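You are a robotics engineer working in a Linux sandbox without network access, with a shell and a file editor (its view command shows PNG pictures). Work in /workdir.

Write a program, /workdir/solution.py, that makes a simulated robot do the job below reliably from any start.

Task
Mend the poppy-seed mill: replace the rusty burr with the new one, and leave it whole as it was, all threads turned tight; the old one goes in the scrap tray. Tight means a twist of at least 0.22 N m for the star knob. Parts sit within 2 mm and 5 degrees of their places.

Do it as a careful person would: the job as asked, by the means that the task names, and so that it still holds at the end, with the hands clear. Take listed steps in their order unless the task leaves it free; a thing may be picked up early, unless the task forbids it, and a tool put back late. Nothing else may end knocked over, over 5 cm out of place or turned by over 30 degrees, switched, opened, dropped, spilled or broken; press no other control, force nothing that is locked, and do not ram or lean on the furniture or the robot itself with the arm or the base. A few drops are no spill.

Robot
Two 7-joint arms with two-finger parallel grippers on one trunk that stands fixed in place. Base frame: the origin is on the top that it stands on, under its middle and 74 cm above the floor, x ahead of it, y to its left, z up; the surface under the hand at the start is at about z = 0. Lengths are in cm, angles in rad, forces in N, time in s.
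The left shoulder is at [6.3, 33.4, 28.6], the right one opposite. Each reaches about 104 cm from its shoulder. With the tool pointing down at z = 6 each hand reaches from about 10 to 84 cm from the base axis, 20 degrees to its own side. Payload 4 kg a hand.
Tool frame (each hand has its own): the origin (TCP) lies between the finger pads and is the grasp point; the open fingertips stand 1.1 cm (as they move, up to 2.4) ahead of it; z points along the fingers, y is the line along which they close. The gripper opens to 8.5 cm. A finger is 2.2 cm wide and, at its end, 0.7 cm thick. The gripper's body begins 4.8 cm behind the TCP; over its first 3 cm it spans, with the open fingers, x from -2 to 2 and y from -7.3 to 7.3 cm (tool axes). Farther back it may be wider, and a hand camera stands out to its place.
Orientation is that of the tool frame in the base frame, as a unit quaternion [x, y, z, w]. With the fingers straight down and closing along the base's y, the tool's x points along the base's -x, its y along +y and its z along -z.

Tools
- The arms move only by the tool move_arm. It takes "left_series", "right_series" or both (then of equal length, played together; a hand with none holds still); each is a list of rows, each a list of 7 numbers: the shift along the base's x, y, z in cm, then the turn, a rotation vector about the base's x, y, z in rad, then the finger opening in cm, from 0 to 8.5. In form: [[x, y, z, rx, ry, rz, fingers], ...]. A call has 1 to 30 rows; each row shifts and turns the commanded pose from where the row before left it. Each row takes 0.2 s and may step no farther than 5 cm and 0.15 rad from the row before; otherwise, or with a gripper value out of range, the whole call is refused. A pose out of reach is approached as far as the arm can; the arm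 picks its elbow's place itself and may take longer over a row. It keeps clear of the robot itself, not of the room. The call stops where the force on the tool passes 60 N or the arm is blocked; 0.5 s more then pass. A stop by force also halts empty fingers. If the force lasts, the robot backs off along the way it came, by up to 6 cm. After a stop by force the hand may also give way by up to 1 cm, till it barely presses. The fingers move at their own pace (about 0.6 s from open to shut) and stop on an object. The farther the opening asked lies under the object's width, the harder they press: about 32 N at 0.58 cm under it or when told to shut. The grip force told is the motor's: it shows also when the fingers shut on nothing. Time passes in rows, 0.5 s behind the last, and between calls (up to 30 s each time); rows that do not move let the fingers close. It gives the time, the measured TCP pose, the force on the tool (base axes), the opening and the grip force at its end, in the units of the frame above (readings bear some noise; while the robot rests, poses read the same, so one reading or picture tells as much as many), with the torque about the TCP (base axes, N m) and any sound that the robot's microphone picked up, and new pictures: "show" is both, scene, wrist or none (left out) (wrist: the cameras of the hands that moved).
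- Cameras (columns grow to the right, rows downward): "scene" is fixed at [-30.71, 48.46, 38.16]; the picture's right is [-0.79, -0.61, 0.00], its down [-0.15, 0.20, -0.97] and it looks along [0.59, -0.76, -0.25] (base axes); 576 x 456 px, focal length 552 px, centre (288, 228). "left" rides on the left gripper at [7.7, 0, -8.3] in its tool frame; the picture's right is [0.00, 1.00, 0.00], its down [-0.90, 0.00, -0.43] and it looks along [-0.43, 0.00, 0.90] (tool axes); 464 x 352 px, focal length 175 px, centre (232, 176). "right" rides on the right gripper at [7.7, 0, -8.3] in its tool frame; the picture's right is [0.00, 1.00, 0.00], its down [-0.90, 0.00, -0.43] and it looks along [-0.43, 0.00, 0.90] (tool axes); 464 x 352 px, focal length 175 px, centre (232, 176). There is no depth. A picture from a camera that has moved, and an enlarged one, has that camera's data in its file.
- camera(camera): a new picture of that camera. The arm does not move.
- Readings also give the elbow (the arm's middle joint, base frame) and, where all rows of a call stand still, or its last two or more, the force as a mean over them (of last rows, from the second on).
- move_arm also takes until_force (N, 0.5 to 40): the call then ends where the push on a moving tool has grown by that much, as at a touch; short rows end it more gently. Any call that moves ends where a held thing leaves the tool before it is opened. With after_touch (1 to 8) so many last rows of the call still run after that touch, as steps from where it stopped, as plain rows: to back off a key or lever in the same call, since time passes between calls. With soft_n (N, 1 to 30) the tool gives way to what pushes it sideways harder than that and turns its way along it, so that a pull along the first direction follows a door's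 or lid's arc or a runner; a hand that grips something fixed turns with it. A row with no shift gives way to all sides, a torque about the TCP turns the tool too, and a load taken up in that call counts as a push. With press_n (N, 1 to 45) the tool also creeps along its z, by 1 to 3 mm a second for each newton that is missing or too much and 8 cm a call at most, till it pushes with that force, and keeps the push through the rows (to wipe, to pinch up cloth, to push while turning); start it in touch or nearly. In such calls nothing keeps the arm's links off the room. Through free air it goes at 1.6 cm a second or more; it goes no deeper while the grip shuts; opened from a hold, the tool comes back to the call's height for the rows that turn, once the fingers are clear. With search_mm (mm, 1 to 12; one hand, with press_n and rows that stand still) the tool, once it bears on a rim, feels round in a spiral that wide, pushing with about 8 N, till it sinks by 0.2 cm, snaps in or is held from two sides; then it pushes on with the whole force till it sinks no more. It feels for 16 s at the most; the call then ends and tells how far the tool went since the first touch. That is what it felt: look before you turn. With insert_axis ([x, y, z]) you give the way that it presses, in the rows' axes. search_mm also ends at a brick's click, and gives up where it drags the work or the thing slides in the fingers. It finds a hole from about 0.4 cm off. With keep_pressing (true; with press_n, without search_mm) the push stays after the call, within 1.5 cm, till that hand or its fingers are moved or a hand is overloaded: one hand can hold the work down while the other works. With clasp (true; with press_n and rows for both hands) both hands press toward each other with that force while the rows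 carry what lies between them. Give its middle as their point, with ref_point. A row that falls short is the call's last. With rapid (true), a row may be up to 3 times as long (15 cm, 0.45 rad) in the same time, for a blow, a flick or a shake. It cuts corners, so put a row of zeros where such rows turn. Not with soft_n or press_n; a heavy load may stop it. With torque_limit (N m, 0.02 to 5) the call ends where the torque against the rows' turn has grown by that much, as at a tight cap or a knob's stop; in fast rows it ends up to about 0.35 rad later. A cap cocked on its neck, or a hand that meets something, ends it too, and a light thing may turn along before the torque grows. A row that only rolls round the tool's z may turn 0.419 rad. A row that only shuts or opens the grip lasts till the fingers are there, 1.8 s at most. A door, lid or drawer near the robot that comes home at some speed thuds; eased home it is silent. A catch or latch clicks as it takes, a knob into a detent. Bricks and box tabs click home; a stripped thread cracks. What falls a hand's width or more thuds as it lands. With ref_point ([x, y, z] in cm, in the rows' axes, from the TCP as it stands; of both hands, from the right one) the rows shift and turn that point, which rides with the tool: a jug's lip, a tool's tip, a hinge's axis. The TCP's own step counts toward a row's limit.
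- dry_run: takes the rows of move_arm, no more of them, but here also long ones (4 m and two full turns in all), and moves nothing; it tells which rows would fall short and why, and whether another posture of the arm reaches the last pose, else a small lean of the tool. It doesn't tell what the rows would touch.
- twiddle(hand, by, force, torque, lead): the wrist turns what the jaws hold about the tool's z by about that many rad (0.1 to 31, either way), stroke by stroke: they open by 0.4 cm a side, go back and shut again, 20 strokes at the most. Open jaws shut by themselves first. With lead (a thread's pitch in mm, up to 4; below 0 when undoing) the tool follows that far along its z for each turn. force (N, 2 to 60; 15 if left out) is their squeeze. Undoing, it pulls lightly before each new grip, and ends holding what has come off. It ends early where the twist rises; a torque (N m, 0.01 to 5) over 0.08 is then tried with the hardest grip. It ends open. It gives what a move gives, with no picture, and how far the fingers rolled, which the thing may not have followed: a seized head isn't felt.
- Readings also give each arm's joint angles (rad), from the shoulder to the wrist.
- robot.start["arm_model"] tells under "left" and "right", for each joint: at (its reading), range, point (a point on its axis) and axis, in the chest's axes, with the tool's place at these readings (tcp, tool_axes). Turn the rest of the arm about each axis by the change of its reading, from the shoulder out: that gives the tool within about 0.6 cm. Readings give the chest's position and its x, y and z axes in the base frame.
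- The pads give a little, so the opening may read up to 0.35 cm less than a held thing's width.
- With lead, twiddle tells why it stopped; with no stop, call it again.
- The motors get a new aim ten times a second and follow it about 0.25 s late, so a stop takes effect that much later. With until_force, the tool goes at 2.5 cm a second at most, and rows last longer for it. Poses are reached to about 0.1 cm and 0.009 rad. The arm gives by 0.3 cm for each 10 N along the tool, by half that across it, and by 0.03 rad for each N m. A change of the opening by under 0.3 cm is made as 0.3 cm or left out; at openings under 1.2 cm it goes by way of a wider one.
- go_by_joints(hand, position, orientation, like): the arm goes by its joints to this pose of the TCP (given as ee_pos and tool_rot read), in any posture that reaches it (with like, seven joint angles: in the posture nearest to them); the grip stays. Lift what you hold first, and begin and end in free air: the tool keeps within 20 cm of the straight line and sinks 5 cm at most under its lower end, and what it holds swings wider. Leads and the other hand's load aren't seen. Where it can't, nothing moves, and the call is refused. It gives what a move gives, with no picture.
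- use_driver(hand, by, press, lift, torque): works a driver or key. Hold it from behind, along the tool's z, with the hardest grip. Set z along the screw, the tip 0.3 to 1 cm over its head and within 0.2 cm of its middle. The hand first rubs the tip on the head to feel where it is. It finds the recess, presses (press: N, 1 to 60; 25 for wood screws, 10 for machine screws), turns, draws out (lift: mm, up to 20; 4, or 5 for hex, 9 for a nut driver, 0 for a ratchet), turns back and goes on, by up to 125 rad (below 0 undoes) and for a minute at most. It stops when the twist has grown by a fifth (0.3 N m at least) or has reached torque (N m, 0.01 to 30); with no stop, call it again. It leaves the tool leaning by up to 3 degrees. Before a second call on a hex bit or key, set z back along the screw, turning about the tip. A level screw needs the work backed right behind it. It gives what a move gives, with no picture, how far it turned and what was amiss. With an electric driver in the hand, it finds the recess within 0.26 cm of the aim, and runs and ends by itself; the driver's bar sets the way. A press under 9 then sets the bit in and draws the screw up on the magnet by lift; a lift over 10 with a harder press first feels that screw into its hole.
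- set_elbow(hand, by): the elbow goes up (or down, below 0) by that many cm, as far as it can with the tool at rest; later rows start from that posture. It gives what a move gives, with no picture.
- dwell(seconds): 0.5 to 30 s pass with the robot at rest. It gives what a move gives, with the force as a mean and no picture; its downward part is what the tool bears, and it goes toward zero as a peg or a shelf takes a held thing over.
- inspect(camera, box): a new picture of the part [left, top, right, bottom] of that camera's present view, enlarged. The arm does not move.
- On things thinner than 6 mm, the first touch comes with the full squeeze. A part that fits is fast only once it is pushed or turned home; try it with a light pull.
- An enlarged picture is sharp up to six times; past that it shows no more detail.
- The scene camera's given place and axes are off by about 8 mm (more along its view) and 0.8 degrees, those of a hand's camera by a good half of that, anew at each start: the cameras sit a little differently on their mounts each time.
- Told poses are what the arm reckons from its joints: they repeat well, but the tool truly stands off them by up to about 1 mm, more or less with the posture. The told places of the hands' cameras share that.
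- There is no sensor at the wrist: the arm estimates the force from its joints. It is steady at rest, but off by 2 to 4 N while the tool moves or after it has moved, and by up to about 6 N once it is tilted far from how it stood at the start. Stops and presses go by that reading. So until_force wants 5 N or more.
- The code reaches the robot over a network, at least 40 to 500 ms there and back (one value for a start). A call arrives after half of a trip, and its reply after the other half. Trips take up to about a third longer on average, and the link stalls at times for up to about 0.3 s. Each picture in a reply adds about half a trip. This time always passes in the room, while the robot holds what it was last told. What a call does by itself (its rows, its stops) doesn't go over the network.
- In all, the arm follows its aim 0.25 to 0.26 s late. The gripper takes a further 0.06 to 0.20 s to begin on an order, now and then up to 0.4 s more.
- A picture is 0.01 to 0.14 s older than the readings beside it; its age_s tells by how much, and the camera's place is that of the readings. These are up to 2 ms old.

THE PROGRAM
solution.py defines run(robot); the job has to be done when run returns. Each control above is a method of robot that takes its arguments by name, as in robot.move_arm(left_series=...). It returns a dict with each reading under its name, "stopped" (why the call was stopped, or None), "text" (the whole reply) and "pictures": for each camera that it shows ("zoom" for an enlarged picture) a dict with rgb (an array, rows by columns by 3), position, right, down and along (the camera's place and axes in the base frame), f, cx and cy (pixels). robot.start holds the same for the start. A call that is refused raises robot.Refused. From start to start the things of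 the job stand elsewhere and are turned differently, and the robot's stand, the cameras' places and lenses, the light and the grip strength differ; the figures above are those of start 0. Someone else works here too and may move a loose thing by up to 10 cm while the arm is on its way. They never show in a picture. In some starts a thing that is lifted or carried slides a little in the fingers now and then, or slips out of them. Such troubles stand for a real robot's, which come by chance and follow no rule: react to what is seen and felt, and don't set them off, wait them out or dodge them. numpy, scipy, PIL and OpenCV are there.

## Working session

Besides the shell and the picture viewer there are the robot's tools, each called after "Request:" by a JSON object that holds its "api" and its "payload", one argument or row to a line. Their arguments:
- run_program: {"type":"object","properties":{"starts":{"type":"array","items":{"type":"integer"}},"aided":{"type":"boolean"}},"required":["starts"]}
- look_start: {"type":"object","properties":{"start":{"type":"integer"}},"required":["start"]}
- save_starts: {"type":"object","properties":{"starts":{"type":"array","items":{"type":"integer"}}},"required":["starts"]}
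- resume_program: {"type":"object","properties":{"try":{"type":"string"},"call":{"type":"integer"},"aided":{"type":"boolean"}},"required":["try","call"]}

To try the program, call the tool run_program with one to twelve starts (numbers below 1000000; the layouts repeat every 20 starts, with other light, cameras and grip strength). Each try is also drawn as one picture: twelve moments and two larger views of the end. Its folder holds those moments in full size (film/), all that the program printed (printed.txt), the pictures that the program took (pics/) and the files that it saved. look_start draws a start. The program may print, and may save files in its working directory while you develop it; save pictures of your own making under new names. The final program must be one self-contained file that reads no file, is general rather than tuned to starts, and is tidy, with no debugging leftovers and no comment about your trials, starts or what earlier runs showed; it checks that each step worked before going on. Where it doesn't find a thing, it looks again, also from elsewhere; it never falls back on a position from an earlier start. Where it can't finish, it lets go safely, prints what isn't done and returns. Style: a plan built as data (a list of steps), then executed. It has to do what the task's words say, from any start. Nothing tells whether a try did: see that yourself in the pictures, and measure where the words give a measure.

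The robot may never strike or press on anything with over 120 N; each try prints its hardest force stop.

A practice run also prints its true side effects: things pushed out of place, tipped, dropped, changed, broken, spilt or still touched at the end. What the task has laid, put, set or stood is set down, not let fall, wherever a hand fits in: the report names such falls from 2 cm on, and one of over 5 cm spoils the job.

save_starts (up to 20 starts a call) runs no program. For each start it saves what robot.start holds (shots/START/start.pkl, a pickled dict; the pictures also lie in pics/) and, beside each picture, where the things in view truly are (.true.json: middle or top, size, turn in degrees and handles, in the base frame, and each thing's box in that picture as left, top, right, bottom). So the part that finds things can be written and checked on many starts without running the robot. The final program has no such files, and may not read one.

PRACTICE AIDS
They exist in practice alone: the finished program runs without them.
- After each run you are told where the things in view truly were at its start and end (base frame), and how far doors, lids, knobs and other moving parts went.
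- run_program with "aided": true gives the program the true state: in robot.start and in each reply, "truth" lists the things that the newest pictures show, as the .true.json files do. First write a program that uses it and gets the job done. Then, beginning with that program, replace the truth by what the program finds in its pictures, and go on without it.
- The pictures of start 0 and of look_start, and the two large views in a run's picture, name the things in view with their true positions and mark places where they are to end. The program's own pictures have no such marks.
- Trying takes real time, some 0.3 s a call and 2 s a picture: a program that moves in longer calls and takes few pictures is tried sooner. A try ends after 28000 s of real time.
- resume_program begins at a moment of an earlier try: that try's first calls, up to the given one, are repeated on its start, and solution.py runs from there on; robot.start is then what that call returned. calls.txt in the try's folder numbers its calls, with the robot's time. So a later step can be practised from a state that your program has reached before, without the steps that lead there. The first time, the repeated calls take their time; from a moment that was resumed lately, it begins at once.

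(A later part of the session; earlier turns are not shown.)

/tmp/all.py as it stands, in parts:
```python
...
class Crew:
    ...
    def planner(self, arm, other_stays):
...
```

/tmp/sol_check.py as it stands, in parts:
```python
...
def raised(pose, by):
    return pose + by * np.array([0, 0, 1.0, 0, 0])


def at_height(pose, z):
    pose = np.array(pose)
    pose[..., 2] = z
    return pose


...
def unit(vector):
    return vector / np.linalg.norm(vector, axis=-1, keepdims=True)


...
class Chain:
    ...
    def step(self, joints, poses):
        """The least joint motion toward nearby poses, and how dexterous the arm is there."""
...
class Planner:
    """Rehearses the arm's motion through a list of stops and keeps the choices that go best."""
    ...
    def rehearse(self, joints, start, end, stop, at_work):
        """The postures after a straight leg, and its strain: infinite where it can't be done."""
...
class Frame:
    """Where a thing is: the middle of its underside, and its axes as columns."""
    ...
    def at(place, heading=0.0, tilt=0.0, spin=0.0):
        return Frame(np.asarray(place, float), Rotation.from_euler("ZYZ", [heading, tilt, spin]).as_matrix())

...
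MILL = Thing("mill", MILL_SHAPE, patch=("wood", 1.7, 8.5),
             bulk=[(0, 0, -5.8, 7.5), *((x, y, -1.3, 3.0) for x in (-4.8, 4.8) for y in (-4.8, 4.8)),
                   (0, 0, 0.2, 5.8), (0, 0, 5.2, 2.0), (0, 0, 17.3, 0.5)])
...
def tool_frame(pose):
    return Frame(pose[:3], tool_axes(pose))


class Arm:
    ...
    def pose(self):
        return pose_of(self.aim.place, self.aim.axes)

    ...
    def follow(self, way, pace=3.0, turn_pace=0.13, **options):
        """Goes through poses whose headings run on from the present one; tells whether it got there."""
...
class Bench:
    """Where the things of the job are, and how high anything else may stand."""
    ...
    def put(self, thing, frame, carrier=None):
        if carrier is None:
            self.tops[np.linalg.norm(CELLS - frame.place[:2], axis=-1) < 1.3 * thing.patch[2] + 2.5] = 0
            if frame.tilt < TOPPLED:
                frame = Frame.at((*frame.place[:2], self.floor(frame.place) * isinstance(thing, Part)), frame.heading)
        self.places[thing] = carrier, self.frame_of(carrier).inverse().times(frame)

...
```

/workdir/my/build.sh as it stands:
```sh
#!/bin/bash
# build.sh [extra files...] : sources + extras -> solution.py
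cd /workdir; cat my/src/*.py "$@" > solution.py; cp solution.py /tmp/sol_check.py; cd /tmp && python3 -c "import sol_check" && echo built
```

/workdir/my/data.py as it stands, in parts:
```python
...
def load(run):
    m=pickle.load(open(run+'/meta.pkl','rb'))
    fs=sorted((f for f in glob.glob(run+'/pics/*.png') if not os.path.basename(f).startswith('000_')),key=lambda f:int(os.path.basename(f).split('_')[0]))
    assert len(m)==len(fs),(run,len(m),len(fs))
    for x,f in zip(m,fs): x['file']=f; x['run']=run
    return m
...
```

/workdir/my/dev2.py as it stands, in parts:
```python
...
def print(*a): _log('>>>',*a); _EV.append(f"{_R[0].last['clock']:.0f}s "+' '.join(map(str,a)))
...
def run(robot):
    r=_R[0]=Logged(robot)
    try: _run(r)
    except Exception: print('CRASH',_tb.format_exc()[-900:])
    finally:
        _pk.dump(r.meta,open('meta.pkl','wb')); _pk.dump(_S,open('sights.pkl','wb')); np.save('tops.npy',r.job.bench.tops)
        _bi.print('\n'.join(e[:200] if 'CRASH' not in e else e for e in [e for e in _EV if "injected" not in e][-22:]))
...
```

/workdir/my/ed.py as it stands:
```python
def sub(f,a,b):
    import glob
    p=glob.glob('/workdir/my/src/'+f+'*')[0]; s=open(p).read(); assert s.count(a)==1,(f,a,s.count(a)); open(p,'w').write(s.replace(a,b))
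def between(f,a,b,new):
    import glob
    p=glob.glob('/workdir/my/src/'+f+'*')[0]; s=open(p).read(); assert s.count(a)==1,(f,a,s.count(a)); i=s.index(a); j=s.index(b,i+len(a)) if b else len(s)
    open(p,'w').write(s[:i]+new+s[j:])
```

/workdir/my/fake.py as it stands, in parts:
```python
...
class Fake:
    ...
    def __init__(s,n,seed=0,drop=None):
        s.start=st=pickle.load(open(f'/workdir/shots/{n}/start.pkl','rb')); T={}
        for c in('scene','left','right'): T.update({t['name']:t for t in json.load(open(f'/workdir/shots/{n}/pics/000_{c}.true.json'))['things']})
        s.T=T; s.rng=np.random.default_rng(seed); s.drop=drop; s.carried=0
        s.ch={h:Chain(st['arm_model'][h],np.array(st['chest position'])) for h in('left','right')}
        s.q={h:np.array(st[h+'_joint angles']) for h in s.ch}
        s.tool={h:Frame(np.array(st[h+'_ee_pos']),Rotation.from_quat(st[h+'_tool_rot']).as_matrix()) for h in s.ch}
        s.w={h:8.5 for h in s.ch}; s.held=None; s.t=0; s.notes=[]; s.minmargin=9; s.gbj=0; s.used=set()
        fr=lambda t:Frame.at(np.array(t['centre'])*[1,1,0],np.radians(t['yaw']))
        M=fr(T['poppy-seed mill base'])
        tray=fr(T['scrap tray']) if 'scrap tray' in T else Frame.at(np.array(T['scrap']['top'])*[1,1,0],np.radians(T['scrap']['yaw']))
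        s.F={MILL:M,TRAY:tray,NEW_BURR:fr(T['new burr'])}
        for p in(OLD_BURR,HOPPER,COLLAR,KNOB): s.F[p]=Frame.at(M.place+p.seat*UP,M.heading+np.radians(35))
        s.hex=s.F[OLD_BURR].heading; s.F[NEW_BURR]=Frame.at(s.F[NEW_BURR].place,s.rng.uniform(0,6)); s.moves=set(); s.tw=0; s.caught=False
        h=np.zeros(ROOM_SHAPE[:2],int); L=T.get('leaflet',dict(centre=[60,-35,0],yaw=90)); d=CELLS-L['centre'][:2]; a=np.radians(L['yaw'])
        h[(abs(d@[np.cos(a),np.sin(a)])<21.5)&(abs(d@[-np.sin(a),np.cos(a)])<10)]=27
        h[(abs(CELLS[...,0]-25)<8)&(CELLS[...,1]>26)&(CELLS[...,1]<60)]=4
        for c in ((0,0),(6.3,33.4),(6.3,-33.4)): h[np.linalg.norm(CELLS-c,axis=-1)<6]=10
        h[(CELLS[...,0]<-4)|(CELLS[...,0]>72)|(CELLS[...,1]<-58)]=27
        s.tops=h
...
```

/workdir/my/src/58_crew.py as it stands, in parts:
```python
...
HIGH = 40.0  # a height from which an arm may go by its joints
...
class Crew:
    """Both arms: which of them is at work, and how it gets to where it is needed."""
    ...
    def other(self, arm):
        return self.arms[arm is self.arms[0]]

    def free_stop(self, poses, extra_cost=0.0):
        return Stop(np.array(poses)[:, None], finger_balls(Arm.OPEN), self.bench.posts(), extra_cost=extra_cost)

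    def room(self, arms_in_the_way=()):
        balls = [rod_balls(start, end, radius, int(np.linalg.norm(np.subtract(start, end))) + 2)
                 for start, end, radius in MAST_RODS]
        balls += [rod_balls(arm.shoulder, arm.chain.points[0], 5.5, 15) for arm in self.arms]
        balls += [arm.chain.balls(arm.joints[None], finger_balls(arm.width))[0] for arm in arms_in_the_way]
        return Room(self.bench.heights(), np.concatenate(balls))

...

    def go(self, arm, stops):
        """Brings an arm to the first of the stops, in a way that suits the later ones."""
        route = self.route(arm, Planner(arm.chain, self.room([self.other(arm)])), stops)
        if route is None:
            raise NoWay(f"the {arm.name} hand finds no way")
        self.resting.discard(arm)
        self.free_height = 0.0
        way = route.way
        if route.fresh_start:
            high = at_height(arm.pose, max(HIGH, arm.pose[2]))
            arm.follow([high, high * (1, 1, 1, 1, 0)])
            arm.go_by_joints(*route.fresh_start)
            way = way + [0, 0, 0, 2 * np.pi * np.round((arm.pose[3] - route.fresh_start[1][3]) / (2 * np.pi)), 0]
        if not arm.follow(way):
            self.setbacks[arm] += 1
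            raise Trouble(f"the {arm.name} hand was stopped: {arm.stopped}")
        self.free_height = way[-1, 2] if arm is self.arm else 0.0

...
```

```bash
cd /workdir; python3 - <<'E'
import glob,re
n=0
for f in sorted(glob.glob('runs/0[12][0-9]_*/log.txt')):
    L=[l for l in open(f) if l.startswith('  #')]
    for i,l in enumerate(L):
        if ' go_b ' in l:
            n+=1
            m=re.search(r'-> \[([^]]*)\]',L[i-1]); z=float(m.group(1).split(',')[2])
            if z<38: print(f[5:17],re.sub(r" F\[.*?q\["," q[",L[i-2].split("{'head")[0]).strip()[:100],'\n      ',re.sub(r" Tz.*?q\["," q[",L[i-1].split("{'head")[0]).strip()[:210])
print(n)
E
```

```text
018_start311 #266 833.4 move r  -> [23.02, 28.27, 27.64] h0 l20 q[1.4, 0.8, -0.1, 0.8, 0.4, 1.5, -1.5] 
       #269 836.1 move r  -> [23.03, 28.24, 35.97] h0 l6 F[0.7, 1.3, 1.4] q[1.3, 1.0, -0.2, 0.1, 0.3, 2.0, -1.3]
020_start502 #217 834.5 move l  -> [31.66, -29.99, 37.53] h-126 l20 q[1.0, 1.0, -1.5, 0.0, 1.1, 1.9, 1.0] 
       #218 836.0 move l  -> [31.59, -29.83, 37.95] h-126 l20 F[0.8, -0.1, 0.1] q[1.0, 1.0, -1.5, 0.0, 1.1, 1.9, 1.0]
020_start508 #138 479.7 move l  -> [31.78, -18.54, 10.42] h-120 l-28 q[1.1, 1.1, -0.5, 0.8, 0.8, 1.7, 0.6] 
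       #140 486.0 move l  -> [31.77, -18.32, 29.54] h-120 l-28 F[0.5, -1.3, -1.2] q[1.4, 1.0, 0.5, 0.4, 0.0, 2.1, 1.1]
020_start509 #266 744.6 move l  -> [32.28, -20.12, 10.72] h-120 l-28 q[1.2, 1.1, -0.2, 0.7, 0.5, 1.7, 0.7] 
       #267 748.1 move l  -> [32.24, -20.01, 27.32] h-120 l-28 F[-2.2, -0.8, 0.6] q[1.3, 1.1, 0.3, 0.3, 0.1, 2.1, 1.0]
020_start518 #116 456.3 move l  -> [36.99, 16.94, 9.76] h180 l57 q[-0.1, 1.3, -0.9, 1.3, 0.3, 1.8, 2.4] 
       #124 476.8 move l  -> [37.02, 16.96, 27.85] h-180 l57 F[2.2, 0.9, 0.9] q[-0.1, 0.9, -0.7, 1.2, -0.0, 2.1, 2.4]
020_start519 #60 306.6 dwel r {'seconds': 2.0} -> [32.03, -45.1, 39.97] h30 l0 q[1.0, -0.3, 1.1, 1.7, 0.2, 1.6, 0 
       #61 308.3 move l  -> [47.11, 20.89, 17.77] h120 l68 F[4.6, 0.2, 0.3] q[0.9, 1.3, 1.0, 0.9, -0.0, 2.0, -2.2]
022_start700 #537 1964.7 dwel r {'seconds': 2.0} -> [32.15, -45.18, 40.03] h0 l0 q[0.6, -0.1, 0.9, 1.6, 0.1, 1.6, 
       #538 1966.6 move l  -> [58.76, 9.07, 20.51] h150 l21 F[-0.3, 0.4, -0.4] q[0.3, 1.2, -0.8, 0.4, 0.7, 2.1, 3.1]
022_start702 #79 178.1 move l  -> [30.84, -7.0, 11.09] h-60 l-28 q[1.5, 1.1, 1.1, 1.2, -0.7, 1.8, 0.6] 
       #80 181.7 move l  -> [30.88, -6.91, 30.71] h-60 l-28 F[1.8, 0.9, -0.5] q[1.0, 0.8, 0.0, 0.8, 0.0, 2.1, 0.0]
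022_start702 #470 1515.7 dwel r {'seconds': 2.0} -> [31.94, -44.97, 39.99] h-30 l-0 q[-1.6, 0.6, -2.1, 1.6, 0.6,  
       #471 1517.2 move l  -> [25.7, -0.65, 15.82] h90 l53 F[0.2, 1.1, -0.1] q[0.9, 1.1, -0.7, 1.1, 0.6, 2.1, 3.1]
022_start702 #571 1734.6 dwel r {'seconds': 2.0} -> [31.94, -44.97, 39.99] h-30 l-0 q[-1.6, 0.6, -2.1, 1.6, 0.6,  
       #572 1736.9 move l  -> [32.92, -19.09, 21.78] h-90 l-23 F[0.3, 0.2, -0.6] q[1.2, 1.1, 0.2, 0.3, 0.0, 2.1, 0.5]
022_start702 #633 1987.7 dwel r {'seconds': 2.0} -> [31.94, -44.97, 40.0] h-30 l-0 q[-1.6, 0.6, -2.1, 1.6, 0.6, 1 
       #634 1990.2 move l  -> [32.88, -19.66, 23.84] h90 l20 F[1.5, 0.2, -0.1] q[1.2, 1.1, 0.4, 0.3, -0.2, 2.1, -2.6]
022_start703 #62 124.4 dwel r {'seconds': 2.0} -> [31.95, -44.99, 40.0] h30 l-0 q[-0.8, -0.1, -0.4, 1.6, -0.0, 1. 
       #63 126.4 move l  -> [32.66, -19.46, 15.04] h-60 l-24 F[-0.1, 1.4, 0.9] q[1.1, 1.3, -0.0, 0.2, 0.0, 2.1, -0.1]
022_start703 #385 1434.9 dwel r {'seconds': 2.0} -> [31.95, -44.99, 40.0] h30 l-0 q[-0.8, -0.1, -0.3, 1.6, -0.0,  
       #386 1437.0 move l  -> [32.85, -11.77, 15.1] h120 l35 F[0.8, 1.3, 0.2] q[1.1, 1.2, 0.2, 0.5, -0.2, 2.1, -3.1]
022_start703 #539 1869.8 dwel r {'seconds': 2.0} -> [32.0, -10.94, 12.95] h-150 l68 q[0.4, 1.2, -0.5, 1.1, 0.1, 2 
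       #540 1872.1 move r  -> [32.1, -10.89, 14.0] h-150 l68 F[-0.2, 1.0, -3.9] q[0.6, 1.2, -0.1, 1.1, -0.0, 2.1, 3.0]
022_start703 #692 2240.3 dwel r {'seconds': 2.0} -> [50.26, 16.96, 18.63] h0 l-10 q[0.8, 1.3, -0.5, 0.1, 0.4, 1.9 
       #693 2242.3 move r  -> [50.19, 16.94, 19.18] h0 l-10 F[0.3, 2.0, -4.8] q[0.8, 1.3, -0.5, 0.1, 0.4, 1.9, -0.8]
022_start705 #330 1196.7 dwel r {'seconds': 2.0} -> [29.98, -1.99, 16.07] h-120 l46 q[0.6, 1.1, -0.8, 1.1, 0.5, 2 
       #331 1198.9 move r  -> [29.93, -2.08, 24.54] h-120 l46 F[2.0, -5.0, 0.3] q[0.8, 0.9, -0.3, 1.1, 0.2, 2.1, 3.1]
022_start705 #358 1304.4 move r  -> [26.82, -9.31, 9.54] h-60 l57 q[0.8, 1.2, -1.0, 1.8, 1.0, 1.9, 2.9] 
       #359 1306.9 move r  -> [26.79, -9.46, 22.34] h-60 l57 F[1.8, -3.1, -1.0] q[0.8, 0.9, -1.0, 1.7, 0.8, 2.1, 3.1]
022_start705 #445 1720.7 dwel r {'seconds': 2.0} -> [30.04, -1.98, 17.89] h-120 l54 q[1.1, 1.0, 0.3, 1.0, -0.0, 2 
       #446 1722.6 move r  -> [30.05, -1.99, 18.27] h-120 l54 F[0.1, -4.3, -0.6] q[1.1, 1.0, 0.3, 1.0, -0.0, 2.1, -2.9]
022_start705 #516 1934.4 dwel r {'seconds': 2.0} -> [29.96, -1.06, 16.59] h-120 l54 q[1.0, 1.1, 0.1, 1.0, 0.0, 2. 
       #517 1936.5 move r  -> [30.02, -1.03, 17.01] h-120 l54 F[0.5, -3.8, -0.6] q[1.0, 1.1, 0.1, 1.0, 0.0, 2.0, -3.0]
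022_start705 #542 2004.8 dwel r {'seconds': 2.0} -> [30.02, -0.91, 17.34] h-150 l55 q[0.4, 1.3, -1.0, 1.0, 0.4, 2 
       #543 2007.3 move r  -> [29.97, -0.89, 20.87] h-150 l54 F[-1.1, -3.6, -1.1] q[0.6, 1.1, -0.5, 1.0, 0.0, 2.1, 2.6]
022_start705 #569 2080.8 dwel r {'seconds': 2.0} -> [29.92, -1.2, 16.42] h-120 l54 q[0.8, 1.1, -0.3, 1.0, 0.2, 2. 
       #570 2082.8 move r  -> [29.83, -1.39, 17.22] h-120 l53 F[0.2, -5.0, -1.2] q[0.8, 1.1, -0.3, 1.0, 0.2, 2.1, 3.1]
022_start705 #870 2893.5 dwel r {'seconds': 2.0} -> [32.14, -44.96, 39.97] h-30 l-0 q[-0.3, -0.1, 0.2, 1.6, 0.0,  
       #871 2895.6 move l  -> [55.49, 5.75, 18.85] h-60 l-30 F[-0.9, 1.5, -0.7] q[0.7, 1.2, 0.3, 0.4, 0.0, 2.0, 0.6]
022_start707 #506 1621.0 dwel r {'seconds': 2.0} -> [32.0, -45.11, 40.0] h30 l-0 q[-1.0, -0.1, -0.6, 1.6, -0.0, 1 
       #507 1622.9 move l  -> [42.0, 9.97, 17.56] h-180 l58 F[1.1, -1.9, 1.6] q[0.2, 1.2, -0.5, 0.9, -0.0, 2.1, 2.5]
022_start716 #59 106.7 dwel r {'seconds': 2.0} -> [31.94, -45.12, 39.98] h30 l-0 q[1.0, -0.3, 1.1, 1.6, 0.3, 1.6, 
       #60 109.3 move l  -> [35.72, -31.31, 15.63] h-60 l-1 F[-0.7, 0.0, -1.5] q[1.1, 1.3, 0.2, 0.0, -0.1, 1.8, -0.1]
022_start716 #81 160.6 dwel r {'seconds': 2.0} -> [31.94, -45.12, 39.98] h30 l-0 q[1.0, -0.3, 1.1, 1.6, 0.3, 1.6, 
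       #82 165.0 move l  -> [33.47, -23.83, 17.15] h1 l-35 F[-1.2, 0.3, -1.4] q[0.9, 1.4, -0.4, 0.0, -0.1, 2.1, -1.1]
022_start716 #121 253.9 dwel r {'seconds': 2.0} -> [31.94, -45.12, 39.98] h30 l-0 q[1.0, -0.3, 1.1, 1.6, 0.3, 1.6 
       #122 255.8 move l  -> [35.42, -31.43, 17.1] h-30 l-0 F[-0.3, -0.3, -0.8] q[1.1, 1.3, 0.1, 0.0, -0.1, 1.8, -0.6]
022_start716 #228 546.0 move r  -> [37.97, 11.73, 10.5] h-60 l57 q[1.5, 1.4, 0.7, 0.7, 0.1, 1.8, -2.1] 
       #229 548.9 move r  -> [37.95, 11.63, 27.42] h-60 l57 F[-2.4, -1.4, 2.1] q[1.5, 1.2, 1.0, 0.5, 0.0, 2.1, -1.8]
022_start716 #486 1511.4 dwel r {'seconds': 2.0} -> [42.08, 3.0, 14.42] h180 l52 q[0.3, 1.4, -1.0, 0.6, 0.3, 2.1, 
       #487 1513.2 move r  -> [42.22, 2.92, 16.42] h179 l51 F[-0.3, -2.2, -4.5] q[0.4, 1.3, -0.8, 0.6, 0.1, 2.0, 2.3]
022_start716 #1244 3139.3 dwel r {'seconds': 2.0} -> [31.92, -44.84, 40.04] h-30 l0 q[-1.5, 0.7, -2.1, 1.6, -2.5, 
       #1245 3141.2 move l  -> [49.86, 6.0, 20.76] h150 l32 F[-0.6, -0.7, -3.1] q[0.5, 1.1, -0.2, 0.6, 0.1, 2.0, 3.1]
023_start704 #55 88.1 dwel r {'seconds': 2.0} -> [32.03, -45.14, 40.02] h0 l0 q[0.6, -0.2, 0.9, 1.6, 0.1, 1.6, 0. 
       #56 90.8 move l  -> [31.67, -19.88, 29.59] h-0 l-31 F[0.3, 0.6, -1.4] q[0.8, 1.1, -0.6, 0.3, 0.0, 2.1, -1.2]
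023_start704 #638 1934.0 dwel r {'seconds': 2.0} -> [32.04, -45.13, 40.01] h0 l0 q[0.6, -0.2, 0.9, 1.6, 0.1, 1.6, 
       #639 1936.1 move l  -> [32.41, -22.69, 19.68] h-30 l-19 F[0.4, 2.2, -2.3] q[1.0, 1.3, -0.9, 0.2, 0.6, 2.0, -0.7]
023_start704 #681 2022.5 dwel r {'seconds': 2.0} -> [32.04, -45.13, 40.01] h0 l0 q[0.6, -0.2, 0.9, 1.6, 0.1, 1.6, 
       #682 2024.3 move l  -> [32.59, -22.18, 21.4] h-60 l-16 F[0.6, 1.0, -2.8] q[1.1, 1.2, -0.0, 0.2, 0.0, 2.1, -0.1]
023_start708 #56 99.9 dwel r {'seconds': 2.0} -> [31.99, -45.11, 40.0] h30 l-0 q[-1.3, -0.1, -0.8, 1.6, -0.0, 1.6 
       #57 102.0 move l  -> [31.52, -18.0, 29.23] h0 l-38 F[0.5, -2.7, -1.0] q[0.7, 1.1, -0.8, 0.4, 0.1, 2.1, -1.2]
023_start708 #420 1287.9 dwel r {'seconds': 2.0} -> [31.99, -45.11, 40.0] h30 l-0 q[-1.3, -0.1, -0.8, 1.6, -0.0,  
       #421 1289.3 move l  -> [36.05, 10.88, 15.21] h120 l66 F[2.6, -1.3, 1.3] q[1.1, 1.2, 0.6, 1.1, -0.0, 2.1, -2.6]
023_start708 #547 1568.3 dwel r {'seconds': 2.0} -> [31.99, -45.11, 40.0] h30 l-0 q[-1.3, -0.1, -0.8, 1.6, -0.0,  
       #548 1570.2 move l  -> [32.59, -20.21, 23.49] h-60 l-17 F[-0.5, -2.2, -0.8] q[1.1, 1.1, -0.0, 0.3, 0.0, 2.0, -0.1]
023_start710 #314 1010.6 dwel r {'seconds': 2.0} -> [32.0, -45.11, 39.99] h0 l0 q[0.6, -0.2, 0.9, 1.6, 0.1, 1.6,  
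       #315 1013.6 move l  -> [40.01, 20.9, 35.32] h119 l52 F[-0.8, 0.0, -1.3] q[1.1, 0.9, 1.2, 1.2, -0.0, 2.1, -2.0]
023_start710 #477 1496.2 dwel r {'seconds': 2.0} -> [32.0, -45.11, 39.99] h0 l0 q[0.6, -0.2, 0.9, 1.6, 0.1, 1.6,  
       #478 1498.2 move l  -> [48.01, 22.08, 24.59] h-150 l61 F[1.9, 0.0, -0.8] q[-0.4, 1.2, -1.0, 0.9, 0.1, 2.0, 2.1]
023_start710 #522 1594.3 dwel r {'seconds': 2.0} -> [32.0, -45.11, 39.99] h0 l0 q[0.6, -0.2, 0.9, 1.6, 0.1, 1.6,  
       #523 1596.2 move l  -> [48.1, 21.81, 15.41] h150 l51 F[-0.3, -0.9, -2.4] q[0.4, 1.1, 0.2, 0.8, 0.0, 2.1, -2.9]
023_start710 #846 2662.4 move l  -> [60.23, 21.98, 27.61] h-150 l20 q[-0.1, 1.0, -0.9, 0.6, 0.4, 1.9, 2.2] 
       #850 2669.0 move l  -> [60.11, 21.9, 32.52] h-150 l20 F[3.2, -0.8, -0.1] q[0.0, 0.9, -0.3, 0.5, 0.0, 2.1, 2.4]
023_start712 #620 2189.4 dwel r {'seconds': 2.0} -> [28.05, -9.07, 14.61] h-90 l69 q[0.9, 1.1, -0.6, 1.4, 0.6, 2. 
       #621 2191.5 move r  -> [28.0, -9.24, 15.38] h-90 l69 F[-0.9, -0.9, -1.4] q[0.9, 1.1, -0.6, 1.4, 0.6, 2.1, 3.1]
023_start712 #885 2981.7 dwel r {'seconds': 2.0} -> [27.93, -13.03, 21.59] h-150 l55 q[0.4, 0.8, -0.4, 1.4, 0.0,  
       #886 2984.1 move r  -> [27.96, -13.09, 29.72] h-150 l55 F[0.2, -0.4, 0.1] q[0.4, 0.7, -0.4, 1.3, -0.0, 2.1, 2.8]
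023_start712 #930 3140.6 move l  -> [28.85, -13.04, 14.72] h-180 l40 q[0.8, 1.0, -0.1, 1.1, -0.4, 1.6, 2.4] 
       #932 3147.8 move l  -> [28.85, -13.03, 36.6] h-180 l40 F[-0.5, 1.0, -1.5] q[0.6, 0.9, -0.8, 0.6, -0.0, 2.0, 1.9]
023_start714 #220 667.1 dwel r {'seconds': 2.0} -> [34.02, -22.94, 17.05] h-120 l47 q[0.0, 1.1, -1.2, 1.6, 0.7, 2 
       #221 669.3 move r  -> [33.97, -23.0, 29.75] h-120 l47 F[0.3, 1.4, -0.7] q[0.1, 0.7, -0.9, 1.5, 0.5, 2.1, 3.1]
023_start714 #287 868.5 dwel r {'seconds': 2.0} -> [34.1, -22.92, 14.24] h-180 l53 q[-0.4, 1.3, -1.3, 1.5, 0.5, 1 
       #288 871.9 move r  -> [34.0, -22.92, 31.98] h-180 l53 F[-1.6, 2.3, -0.3] q[-0.2, 0.8, -0.8, 1.3, 0.0, 2.1, 2.5]
023_start714 #345 1020.0 dwel r {'seconds': 2.0} -> [37.0, -18.04, 12.5] h-120 l56 q[0.9, 1.0, 0.4, 1.4, 0.1, 1.7 
       #346 1023.8 move r  -> [36.97, -18.06, 31.95] h-120 l56 F[0.9, 0.7, -1.9] q[1.2, 0.9, 1.0, 1.2, 0.0, 2.1, -2.2]
023_start714 #456 1291.9 dwel r {'seconds': 2.0} -> [37.03, -18.01, 15.67] h-120 l66 q[0.9, 1.1, 0.3, 1.3, 0.2, 1 
       #457 1294.7 move r  -> [37.0, -17.85, 27.56] h-119 l66 F[1.6, 1.6, 0.0] q[1.1, 1.0, 0.9, 1.2, 0.1, 2.1, -2.2]
023_start714 #633 1853.8 dwel r {'seconds': 2.0} -> [31.97, -45.0, 40.01] h0 l-0 q[-0.2, -0.1, 0.2, 1.6, 0.0, 1.6 
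       #634 1856.9 move l  -> [48.99, 28.91, 33.6] h120 l68 F[0.6, -0.9, -0.8] q[0.9, 1.2, 1.3, 0.9, 0.1, 2.0, -1.7]
023_start715 #237 979.3 dwel r {'seconds': 2.0} -> [31.96, -45.04, 39.98] h30 l0 q[0.1, -0.1, 0.5, 1.6, 0.0, 1.6, 
       #238 980.9 move l  -> [35.98, -8.9, 16.51] h90 l44 F[0.4, -0.5, 1.6] q[1.3, 1.2, 0.6, 0.6, -0.1, 2.0, -2.4]
023_start715 #481 1793.2 dwel r {'seconds': 2.0} -> [31.96, -45.04, 39.98] h30 l0 q[0.1, -0.1, 0.5, 1.6, 0.0, 1.6 
       #482 1795.5 move l  -> [31.94, 3.0, 26.43] h90 l63 F[-0.9, 1.0, 1.5] q[1.5, 1.1, 1.1, 1.1, -0.0, 2.0, -2.1]
023_start715 #684 2306.3 dwel r {'seconds': 2.0} -> [31.96, -45.04, 39.98] h30 l0 q[0.1, -0.1, 0.5, 1.6, 0.0, 1.6 
       #685 2308.4 move l  -> [32.9, -15.75, 20.06] h120 l26 F[1.9, 0.5, 1.4] q[1.0, 1.1, -0.3, 0.4, 0.2, 2.1, 3.1]
024_start701 #83 218.3 move l  -> [44.21, -0.56, 10.58] h-30 l-28 q[0.8, 1.0, 0.3, 0.9, -0.3, 1.7, -0.0] 
       #84 221.7 move l  -> [44.27, -0.58, 26.78] h-30 l-27 F[-0.6, 0.1, -1.6] q[0.7, 0.9, -0.0, 0.6, -0.1, 2.1, -0.2]
024_start704 #58 99.2 dwel r {'seconds': 2.0} -> [32.05, -45.07, 40.02] h-0 l0 q[0.6, -0.2, 0.9, 1.6, 0.1, 1.6, 0 
       #59 102.0 move l  -> [31.71, -19.77, 31.59] h1 l-30 F[1.1, 0.7, -2.0] q[0.8, 1.0, -0.4, 0.3, -0.2, 2.1, -1.1]
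024_start704 #168 445.0 move r  -> [41.26, 8.25, 11.23] h-60 l57 q[1.2, 1.2, -0.0, 0.8, -2.4, -1.8, 0.8] 
       #169 449.0 move r  -> [41.26, 8.1, 35.27] h-60 l57 F[-1.0, -1.4, 0.4] q[1.4, 1.1, 1.1, 0.5, -3.1, -2.1, 1.5]
142
```

```bash
cd /workdir; python3 - <<'E'
import sys; sys.path.insert(0,'my')
from ed import *
sub('58','''        route = self.route(arm, Planner(arm.chain, self.room([self.other(arm)])), stops)
        if route is None:
''','''        planner = Planner(arm.chain, self.room([self.other(arm)]))
        route = self.route(arm, planner, stops)
        if route is None:
''')
sub('58','''            high = at_height(arm.pose, max(HIGH, arm.pose[2]))
            arm.follow([high, high * (1, 1, 1, 1, 0)])
''','''            arm.follow(self.way_up(arm, planner))
''')
sub('58','''    def go(self, arm, stops):
''','''    def way_up(self, arm, planner):
        """The way to where an arm may go by its joints: straight up at first, then levelling and drawing in."""
        start, stop = arm.pose, self.free_stop([arm.pose])
        top = at_height(start, max(HIGH, start[2])) * (1, 1, 1, 1, 0)
        inward = np.append(unit((arm.shoulder - start[:3]) * (1, 1, 0)), (0, 0))
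        ways = np.array([[start, raised(start, share * (top - start)[2]), top + draw * inward]
                         for share, draw in product((1, 0.5, 0.25, 0), (0, 8, 16))])
        joints, cost = np.tile(arm.joints, (len(ways), 1)), 0.0
        for leg in (0, 1):
            joints, strain = planner.rehearse(joints, ways[:, leg], ways[:, leg + 1], stop, at_work=False)
            cost = cost + strain
        return ways[cost.argmin(), 1:]

    def go(self, arm, stops):
''')
E
cat > my/t_up.py <<'E'
import sys,re; sys.path.insert(0,'/workdir/my')
from sv import *
st=pickle.load(open('/workdir/shots/0/start.pkl','rb'))
class R: pass
res=[]
for f in sorted(glob.glob('/workdir/runs/02[0-4]_*/log.txt')):
    n=int(f.split('start')[1][:3])%20; R.start=pickle.load(open(f'/workdir/shots/{n}/start.pkl','rb'))
    L=[l for l in open(f) if l.startswith('  #')]; b=Bench(); b.tops=np.load(f.replace('log.txt','tops.npy')); c=Crew(R,b); room=c.room()
    m=pickle.load(open(f.replace('log.txt','meta.pkl'),'rb')); T=[x['known'] for x in m if 'poppy-seed mill base' in x['known']]
    if T: t=T[0]['poppy-seed mill base']; b.put(MILL,Frame.at((*t['centre'][:2],0),np.radians(t['yaw'])))
    for i,l in enumerate(L):
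        if ' go_b ' not in l: continue
        h=l.split()[3]; prev=[x for x in L[:i] if x.split()[3]==h and x.split()[2]!='dwel'][-2:]
        if len(prev)<2: continue
        g=lambda x:re.search(r'-> \[([^]]*)\] h(\S+) l(\S+) .* q\[([^]]*)\]',x)
        a=g(prev[0]); pose=np.array([*map(float,a[1].split(',')),*np.radians([float(a[2]),float(a[3])])]); q=np.array([*map(float,a[4].split(','))])
        arm=c.arms[h=='r']; arm.joints=arm.chain.step(q[None],pose[None])[0][0]; arm.aim=arm.tool=tool_frame(pose); P=Planner(arm.chain,room)
        w=c.way_up(arm,P); j,s0=P.rehearse(arm.joints[None],pose[None],w[:1],c.free_stop([pose]),False); j,s1=P.rehearse(j,w[:1],w[1:],c.free_stop([pose]),False)
        res.append((float(g(prev[1])[1].split(',')[2]),s0[0]+s1[0],f[14:26],np.round(pose[:3]).tolist(),a[2],a[3],a[4]))
print(len(res),'old short',sum(r[0]<38 for r in res),'new infeasible',sum(not np.isfinite(r[1]) for r in res))
for r in res:
    if not np.isfinite(r[1]): print(r)
E
python3 my/t_up.py | cut -c1-170
```

```text
128 old short 52 new infeasible 23
(39.98, np.float64(inf), '022_start700', [48.0, 13.0, 28.0], '-90', '20', '0.0, 0.4, -0.3, 1.6, 2.9, -1.1, -1.7')
(40.03, np.float64(inf), '022_start702', [33.0, -1.0, 28.0], '-120', '21', '0.5, 0.3, -0.1, 1.7, 2.8, -1.1, -1.6')
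(40.0, np.float64(inf), '022_start702', [29.0, -5.0, 16.0], '60', '33', '0.2, 0.2, -0.6, 2.5, 0.5, -0.1, -0.2')
(15.82, np.float64(inf), '022_start702', [26.0, -1.0, 15.0], '90', '54', '1.0, 1.1, -0.7, 1.1, 0.6, 2.1, 3.1')
(40.05, np.float64(inf), '022_start703', [28.0, -12.0, 28.0], '-0', '20', '1.3, 0.4, -0.0, 1.5, -2.8, -1.2, 1.7')
(40.08, np.float64(inf), '022_start703', [50.0, 15.0, 28.0], '-60', '20', '0.2, 0.3, -0.1, 1.7, 2.9, -0.9, -2.2')
(39.98, np.float64(inf), '022_start705', [27.0, -10.0, 15.0], '-90', '-29', '-0.6, 1.0, -1.7, 2.4, 1.2, 0.7, 2.8')
(22.34, np.float64(inf), '022_start705', [27.0, -9.0, 10.0], '-60', '57', '0.8, 1.2, -1.0, 1.8, 1.0, 1.9, 2.9')
(17.22, np.float64(inf), '022_start705', [30.0, -1.0, 16.0], '-120', '54', '0.8, 1.1, -0.3, 1.0, 0.2, 2.1, 3.1')
(40.06, np.float64(inf), '022_start707', [41.0, 8.0, 28.0], '30', '20', '0.9, 0.3, 0.0, 1.7, -2.8, -1.1, 1.6')
(40.07, np.float64(inf), '022_start707', [46.0, 11.0, 18.0], '-30', '44', '1.0, 0.3, 0.6, 2.5, 0.6, -0.4, -0.6')
(40.03, np.float64(inf), '022_start707', [46.0, 11.0, 21.0], '-30', '53', '-0.1, 0.3, -0.7, 2.5, -0.3, -0.6, 0.4')
(40.02, np.float64(inf), '022_start707', [46.0, 11.0, 21.0], '-30', '52', '0.1, 0.3, -0.5, 2.5, -0.2, -0.6, 0.3')
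(39.92, np.float64(inf), '022_start707', [46.0, 11.0, 21.0], '-30', '51', '0.4, 0.2, -0.1, 2.5, 0.0, -0.5, 0.0')
(39.95, np.float64(inf), '022_start707', [46.0, 11.0, 19.0], '-30', '50', '0.2, 0.3, -0.3, 2.5, -0.1, -0.6, 0.2')
(39.98, np.float64(inf), '022_start713', [30.0, -15.0, 18.0], '-60', '79', '0.7, 1.1, -0.7, 2.5, 3.1, 1.8, -2.5')
(40.16, np.float64(inf), '022_start713', [46.0, 17.0, 28.0], '-90', '20', '0.3, 0.3, 0.3, 1.7, 2.7, -1.2, -1.5')
(40.06, np.float64(inf), '022_start716', [50.0, 9.0, 28.0], '30', '20', '0.8, 0.4, 0.2, 1.5, -2.9, -1.1, 1.8')
(39.99, np.float64(inf), '023_start701', [46.0, 3.0, 14.0], '-0', '78', '1.8, 1.1, 0.7, 2.3, -1.2, -0.8, -0.4')
(40.02, np.float64(inf), '023_start701', [45.0, 11.0, 28.0], '30', '20', '0.6, 0.3, -0.2, 1.7, -2.7, -1.1, 1.7')
(40.0, np.float64(inf), '023_start708', [32.0, 18.0, 15.0], '180', '-24', '3.1, -1.3, 1.1, 2.5, 1.2, 1.9, 0.7')
(15.38, np.float64(inf), '023_start712', [28.0, -9.0, 15.0], '-90', '69', '0.9, 1.1, -0.6, 1.4, 0.6, 2.0, 3.1')
(40.03, np.float64(inf), '024_start710', [46.0, 34.0, 28.0], '-60', '20', '-0.0, 0.2, 0.3, 1.8, 2.7, -1.1, -1.5')
```

```bash
cd /workdir; export OMP_NUM_THREADS=1; (for n in 14 5 4; do MOVE=12 timeout 180 python3 my/fake.py $n:1; done > /tmp/f1.txt 2>&1 &  for n in 16 17 0; do MOVE=12 timeout 180 python3 my/fake.py $n:1; done > /tmp/f2.txt 2>&1; wait); cat /tmp/f1.txt /tmp/f2.txt | sed -E "s/\[\('cal.*\)\] \[/[/" | cut -c1-220; my/build.sh
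```

```text
14:1 sim 856 cpu 60 gbj 2 margin -0.07 ('left', 5, 469) ['it slipped out of the fingers', 'The mill is mended.']
5:1 sim 877 cpu 66 gbj 2 margin 0.17 ('right', 4, 248) ['it slipped out of the fingers', 'The mill is mended.']
4:1 sim 849 cpu 49 gbj 3 margin 0.06 ('right', 3, 345) ['it slipped out of the fingers', 'The mill is mended.']
16:1 sim 807 cpu 47 gbj 1 margin 0.06 ('left', 6, 445) ['it slipped out of the fingers', 'The mill is mended.']
17:1 sim 882 cpu 122 gbj 3 margin -0.1 ('left', 5, 463) ['it slipped out of the fingers', "the hopper doesn't stand on the table", 'The mill is mended.']
0:1 sim 862 cpu 112 gbj 2 margin 0.24 ('left', 6, 848) ['it slipped out of the fingers', "the hopper doesn't stand on the table", 'The mill is mended.']
built
```

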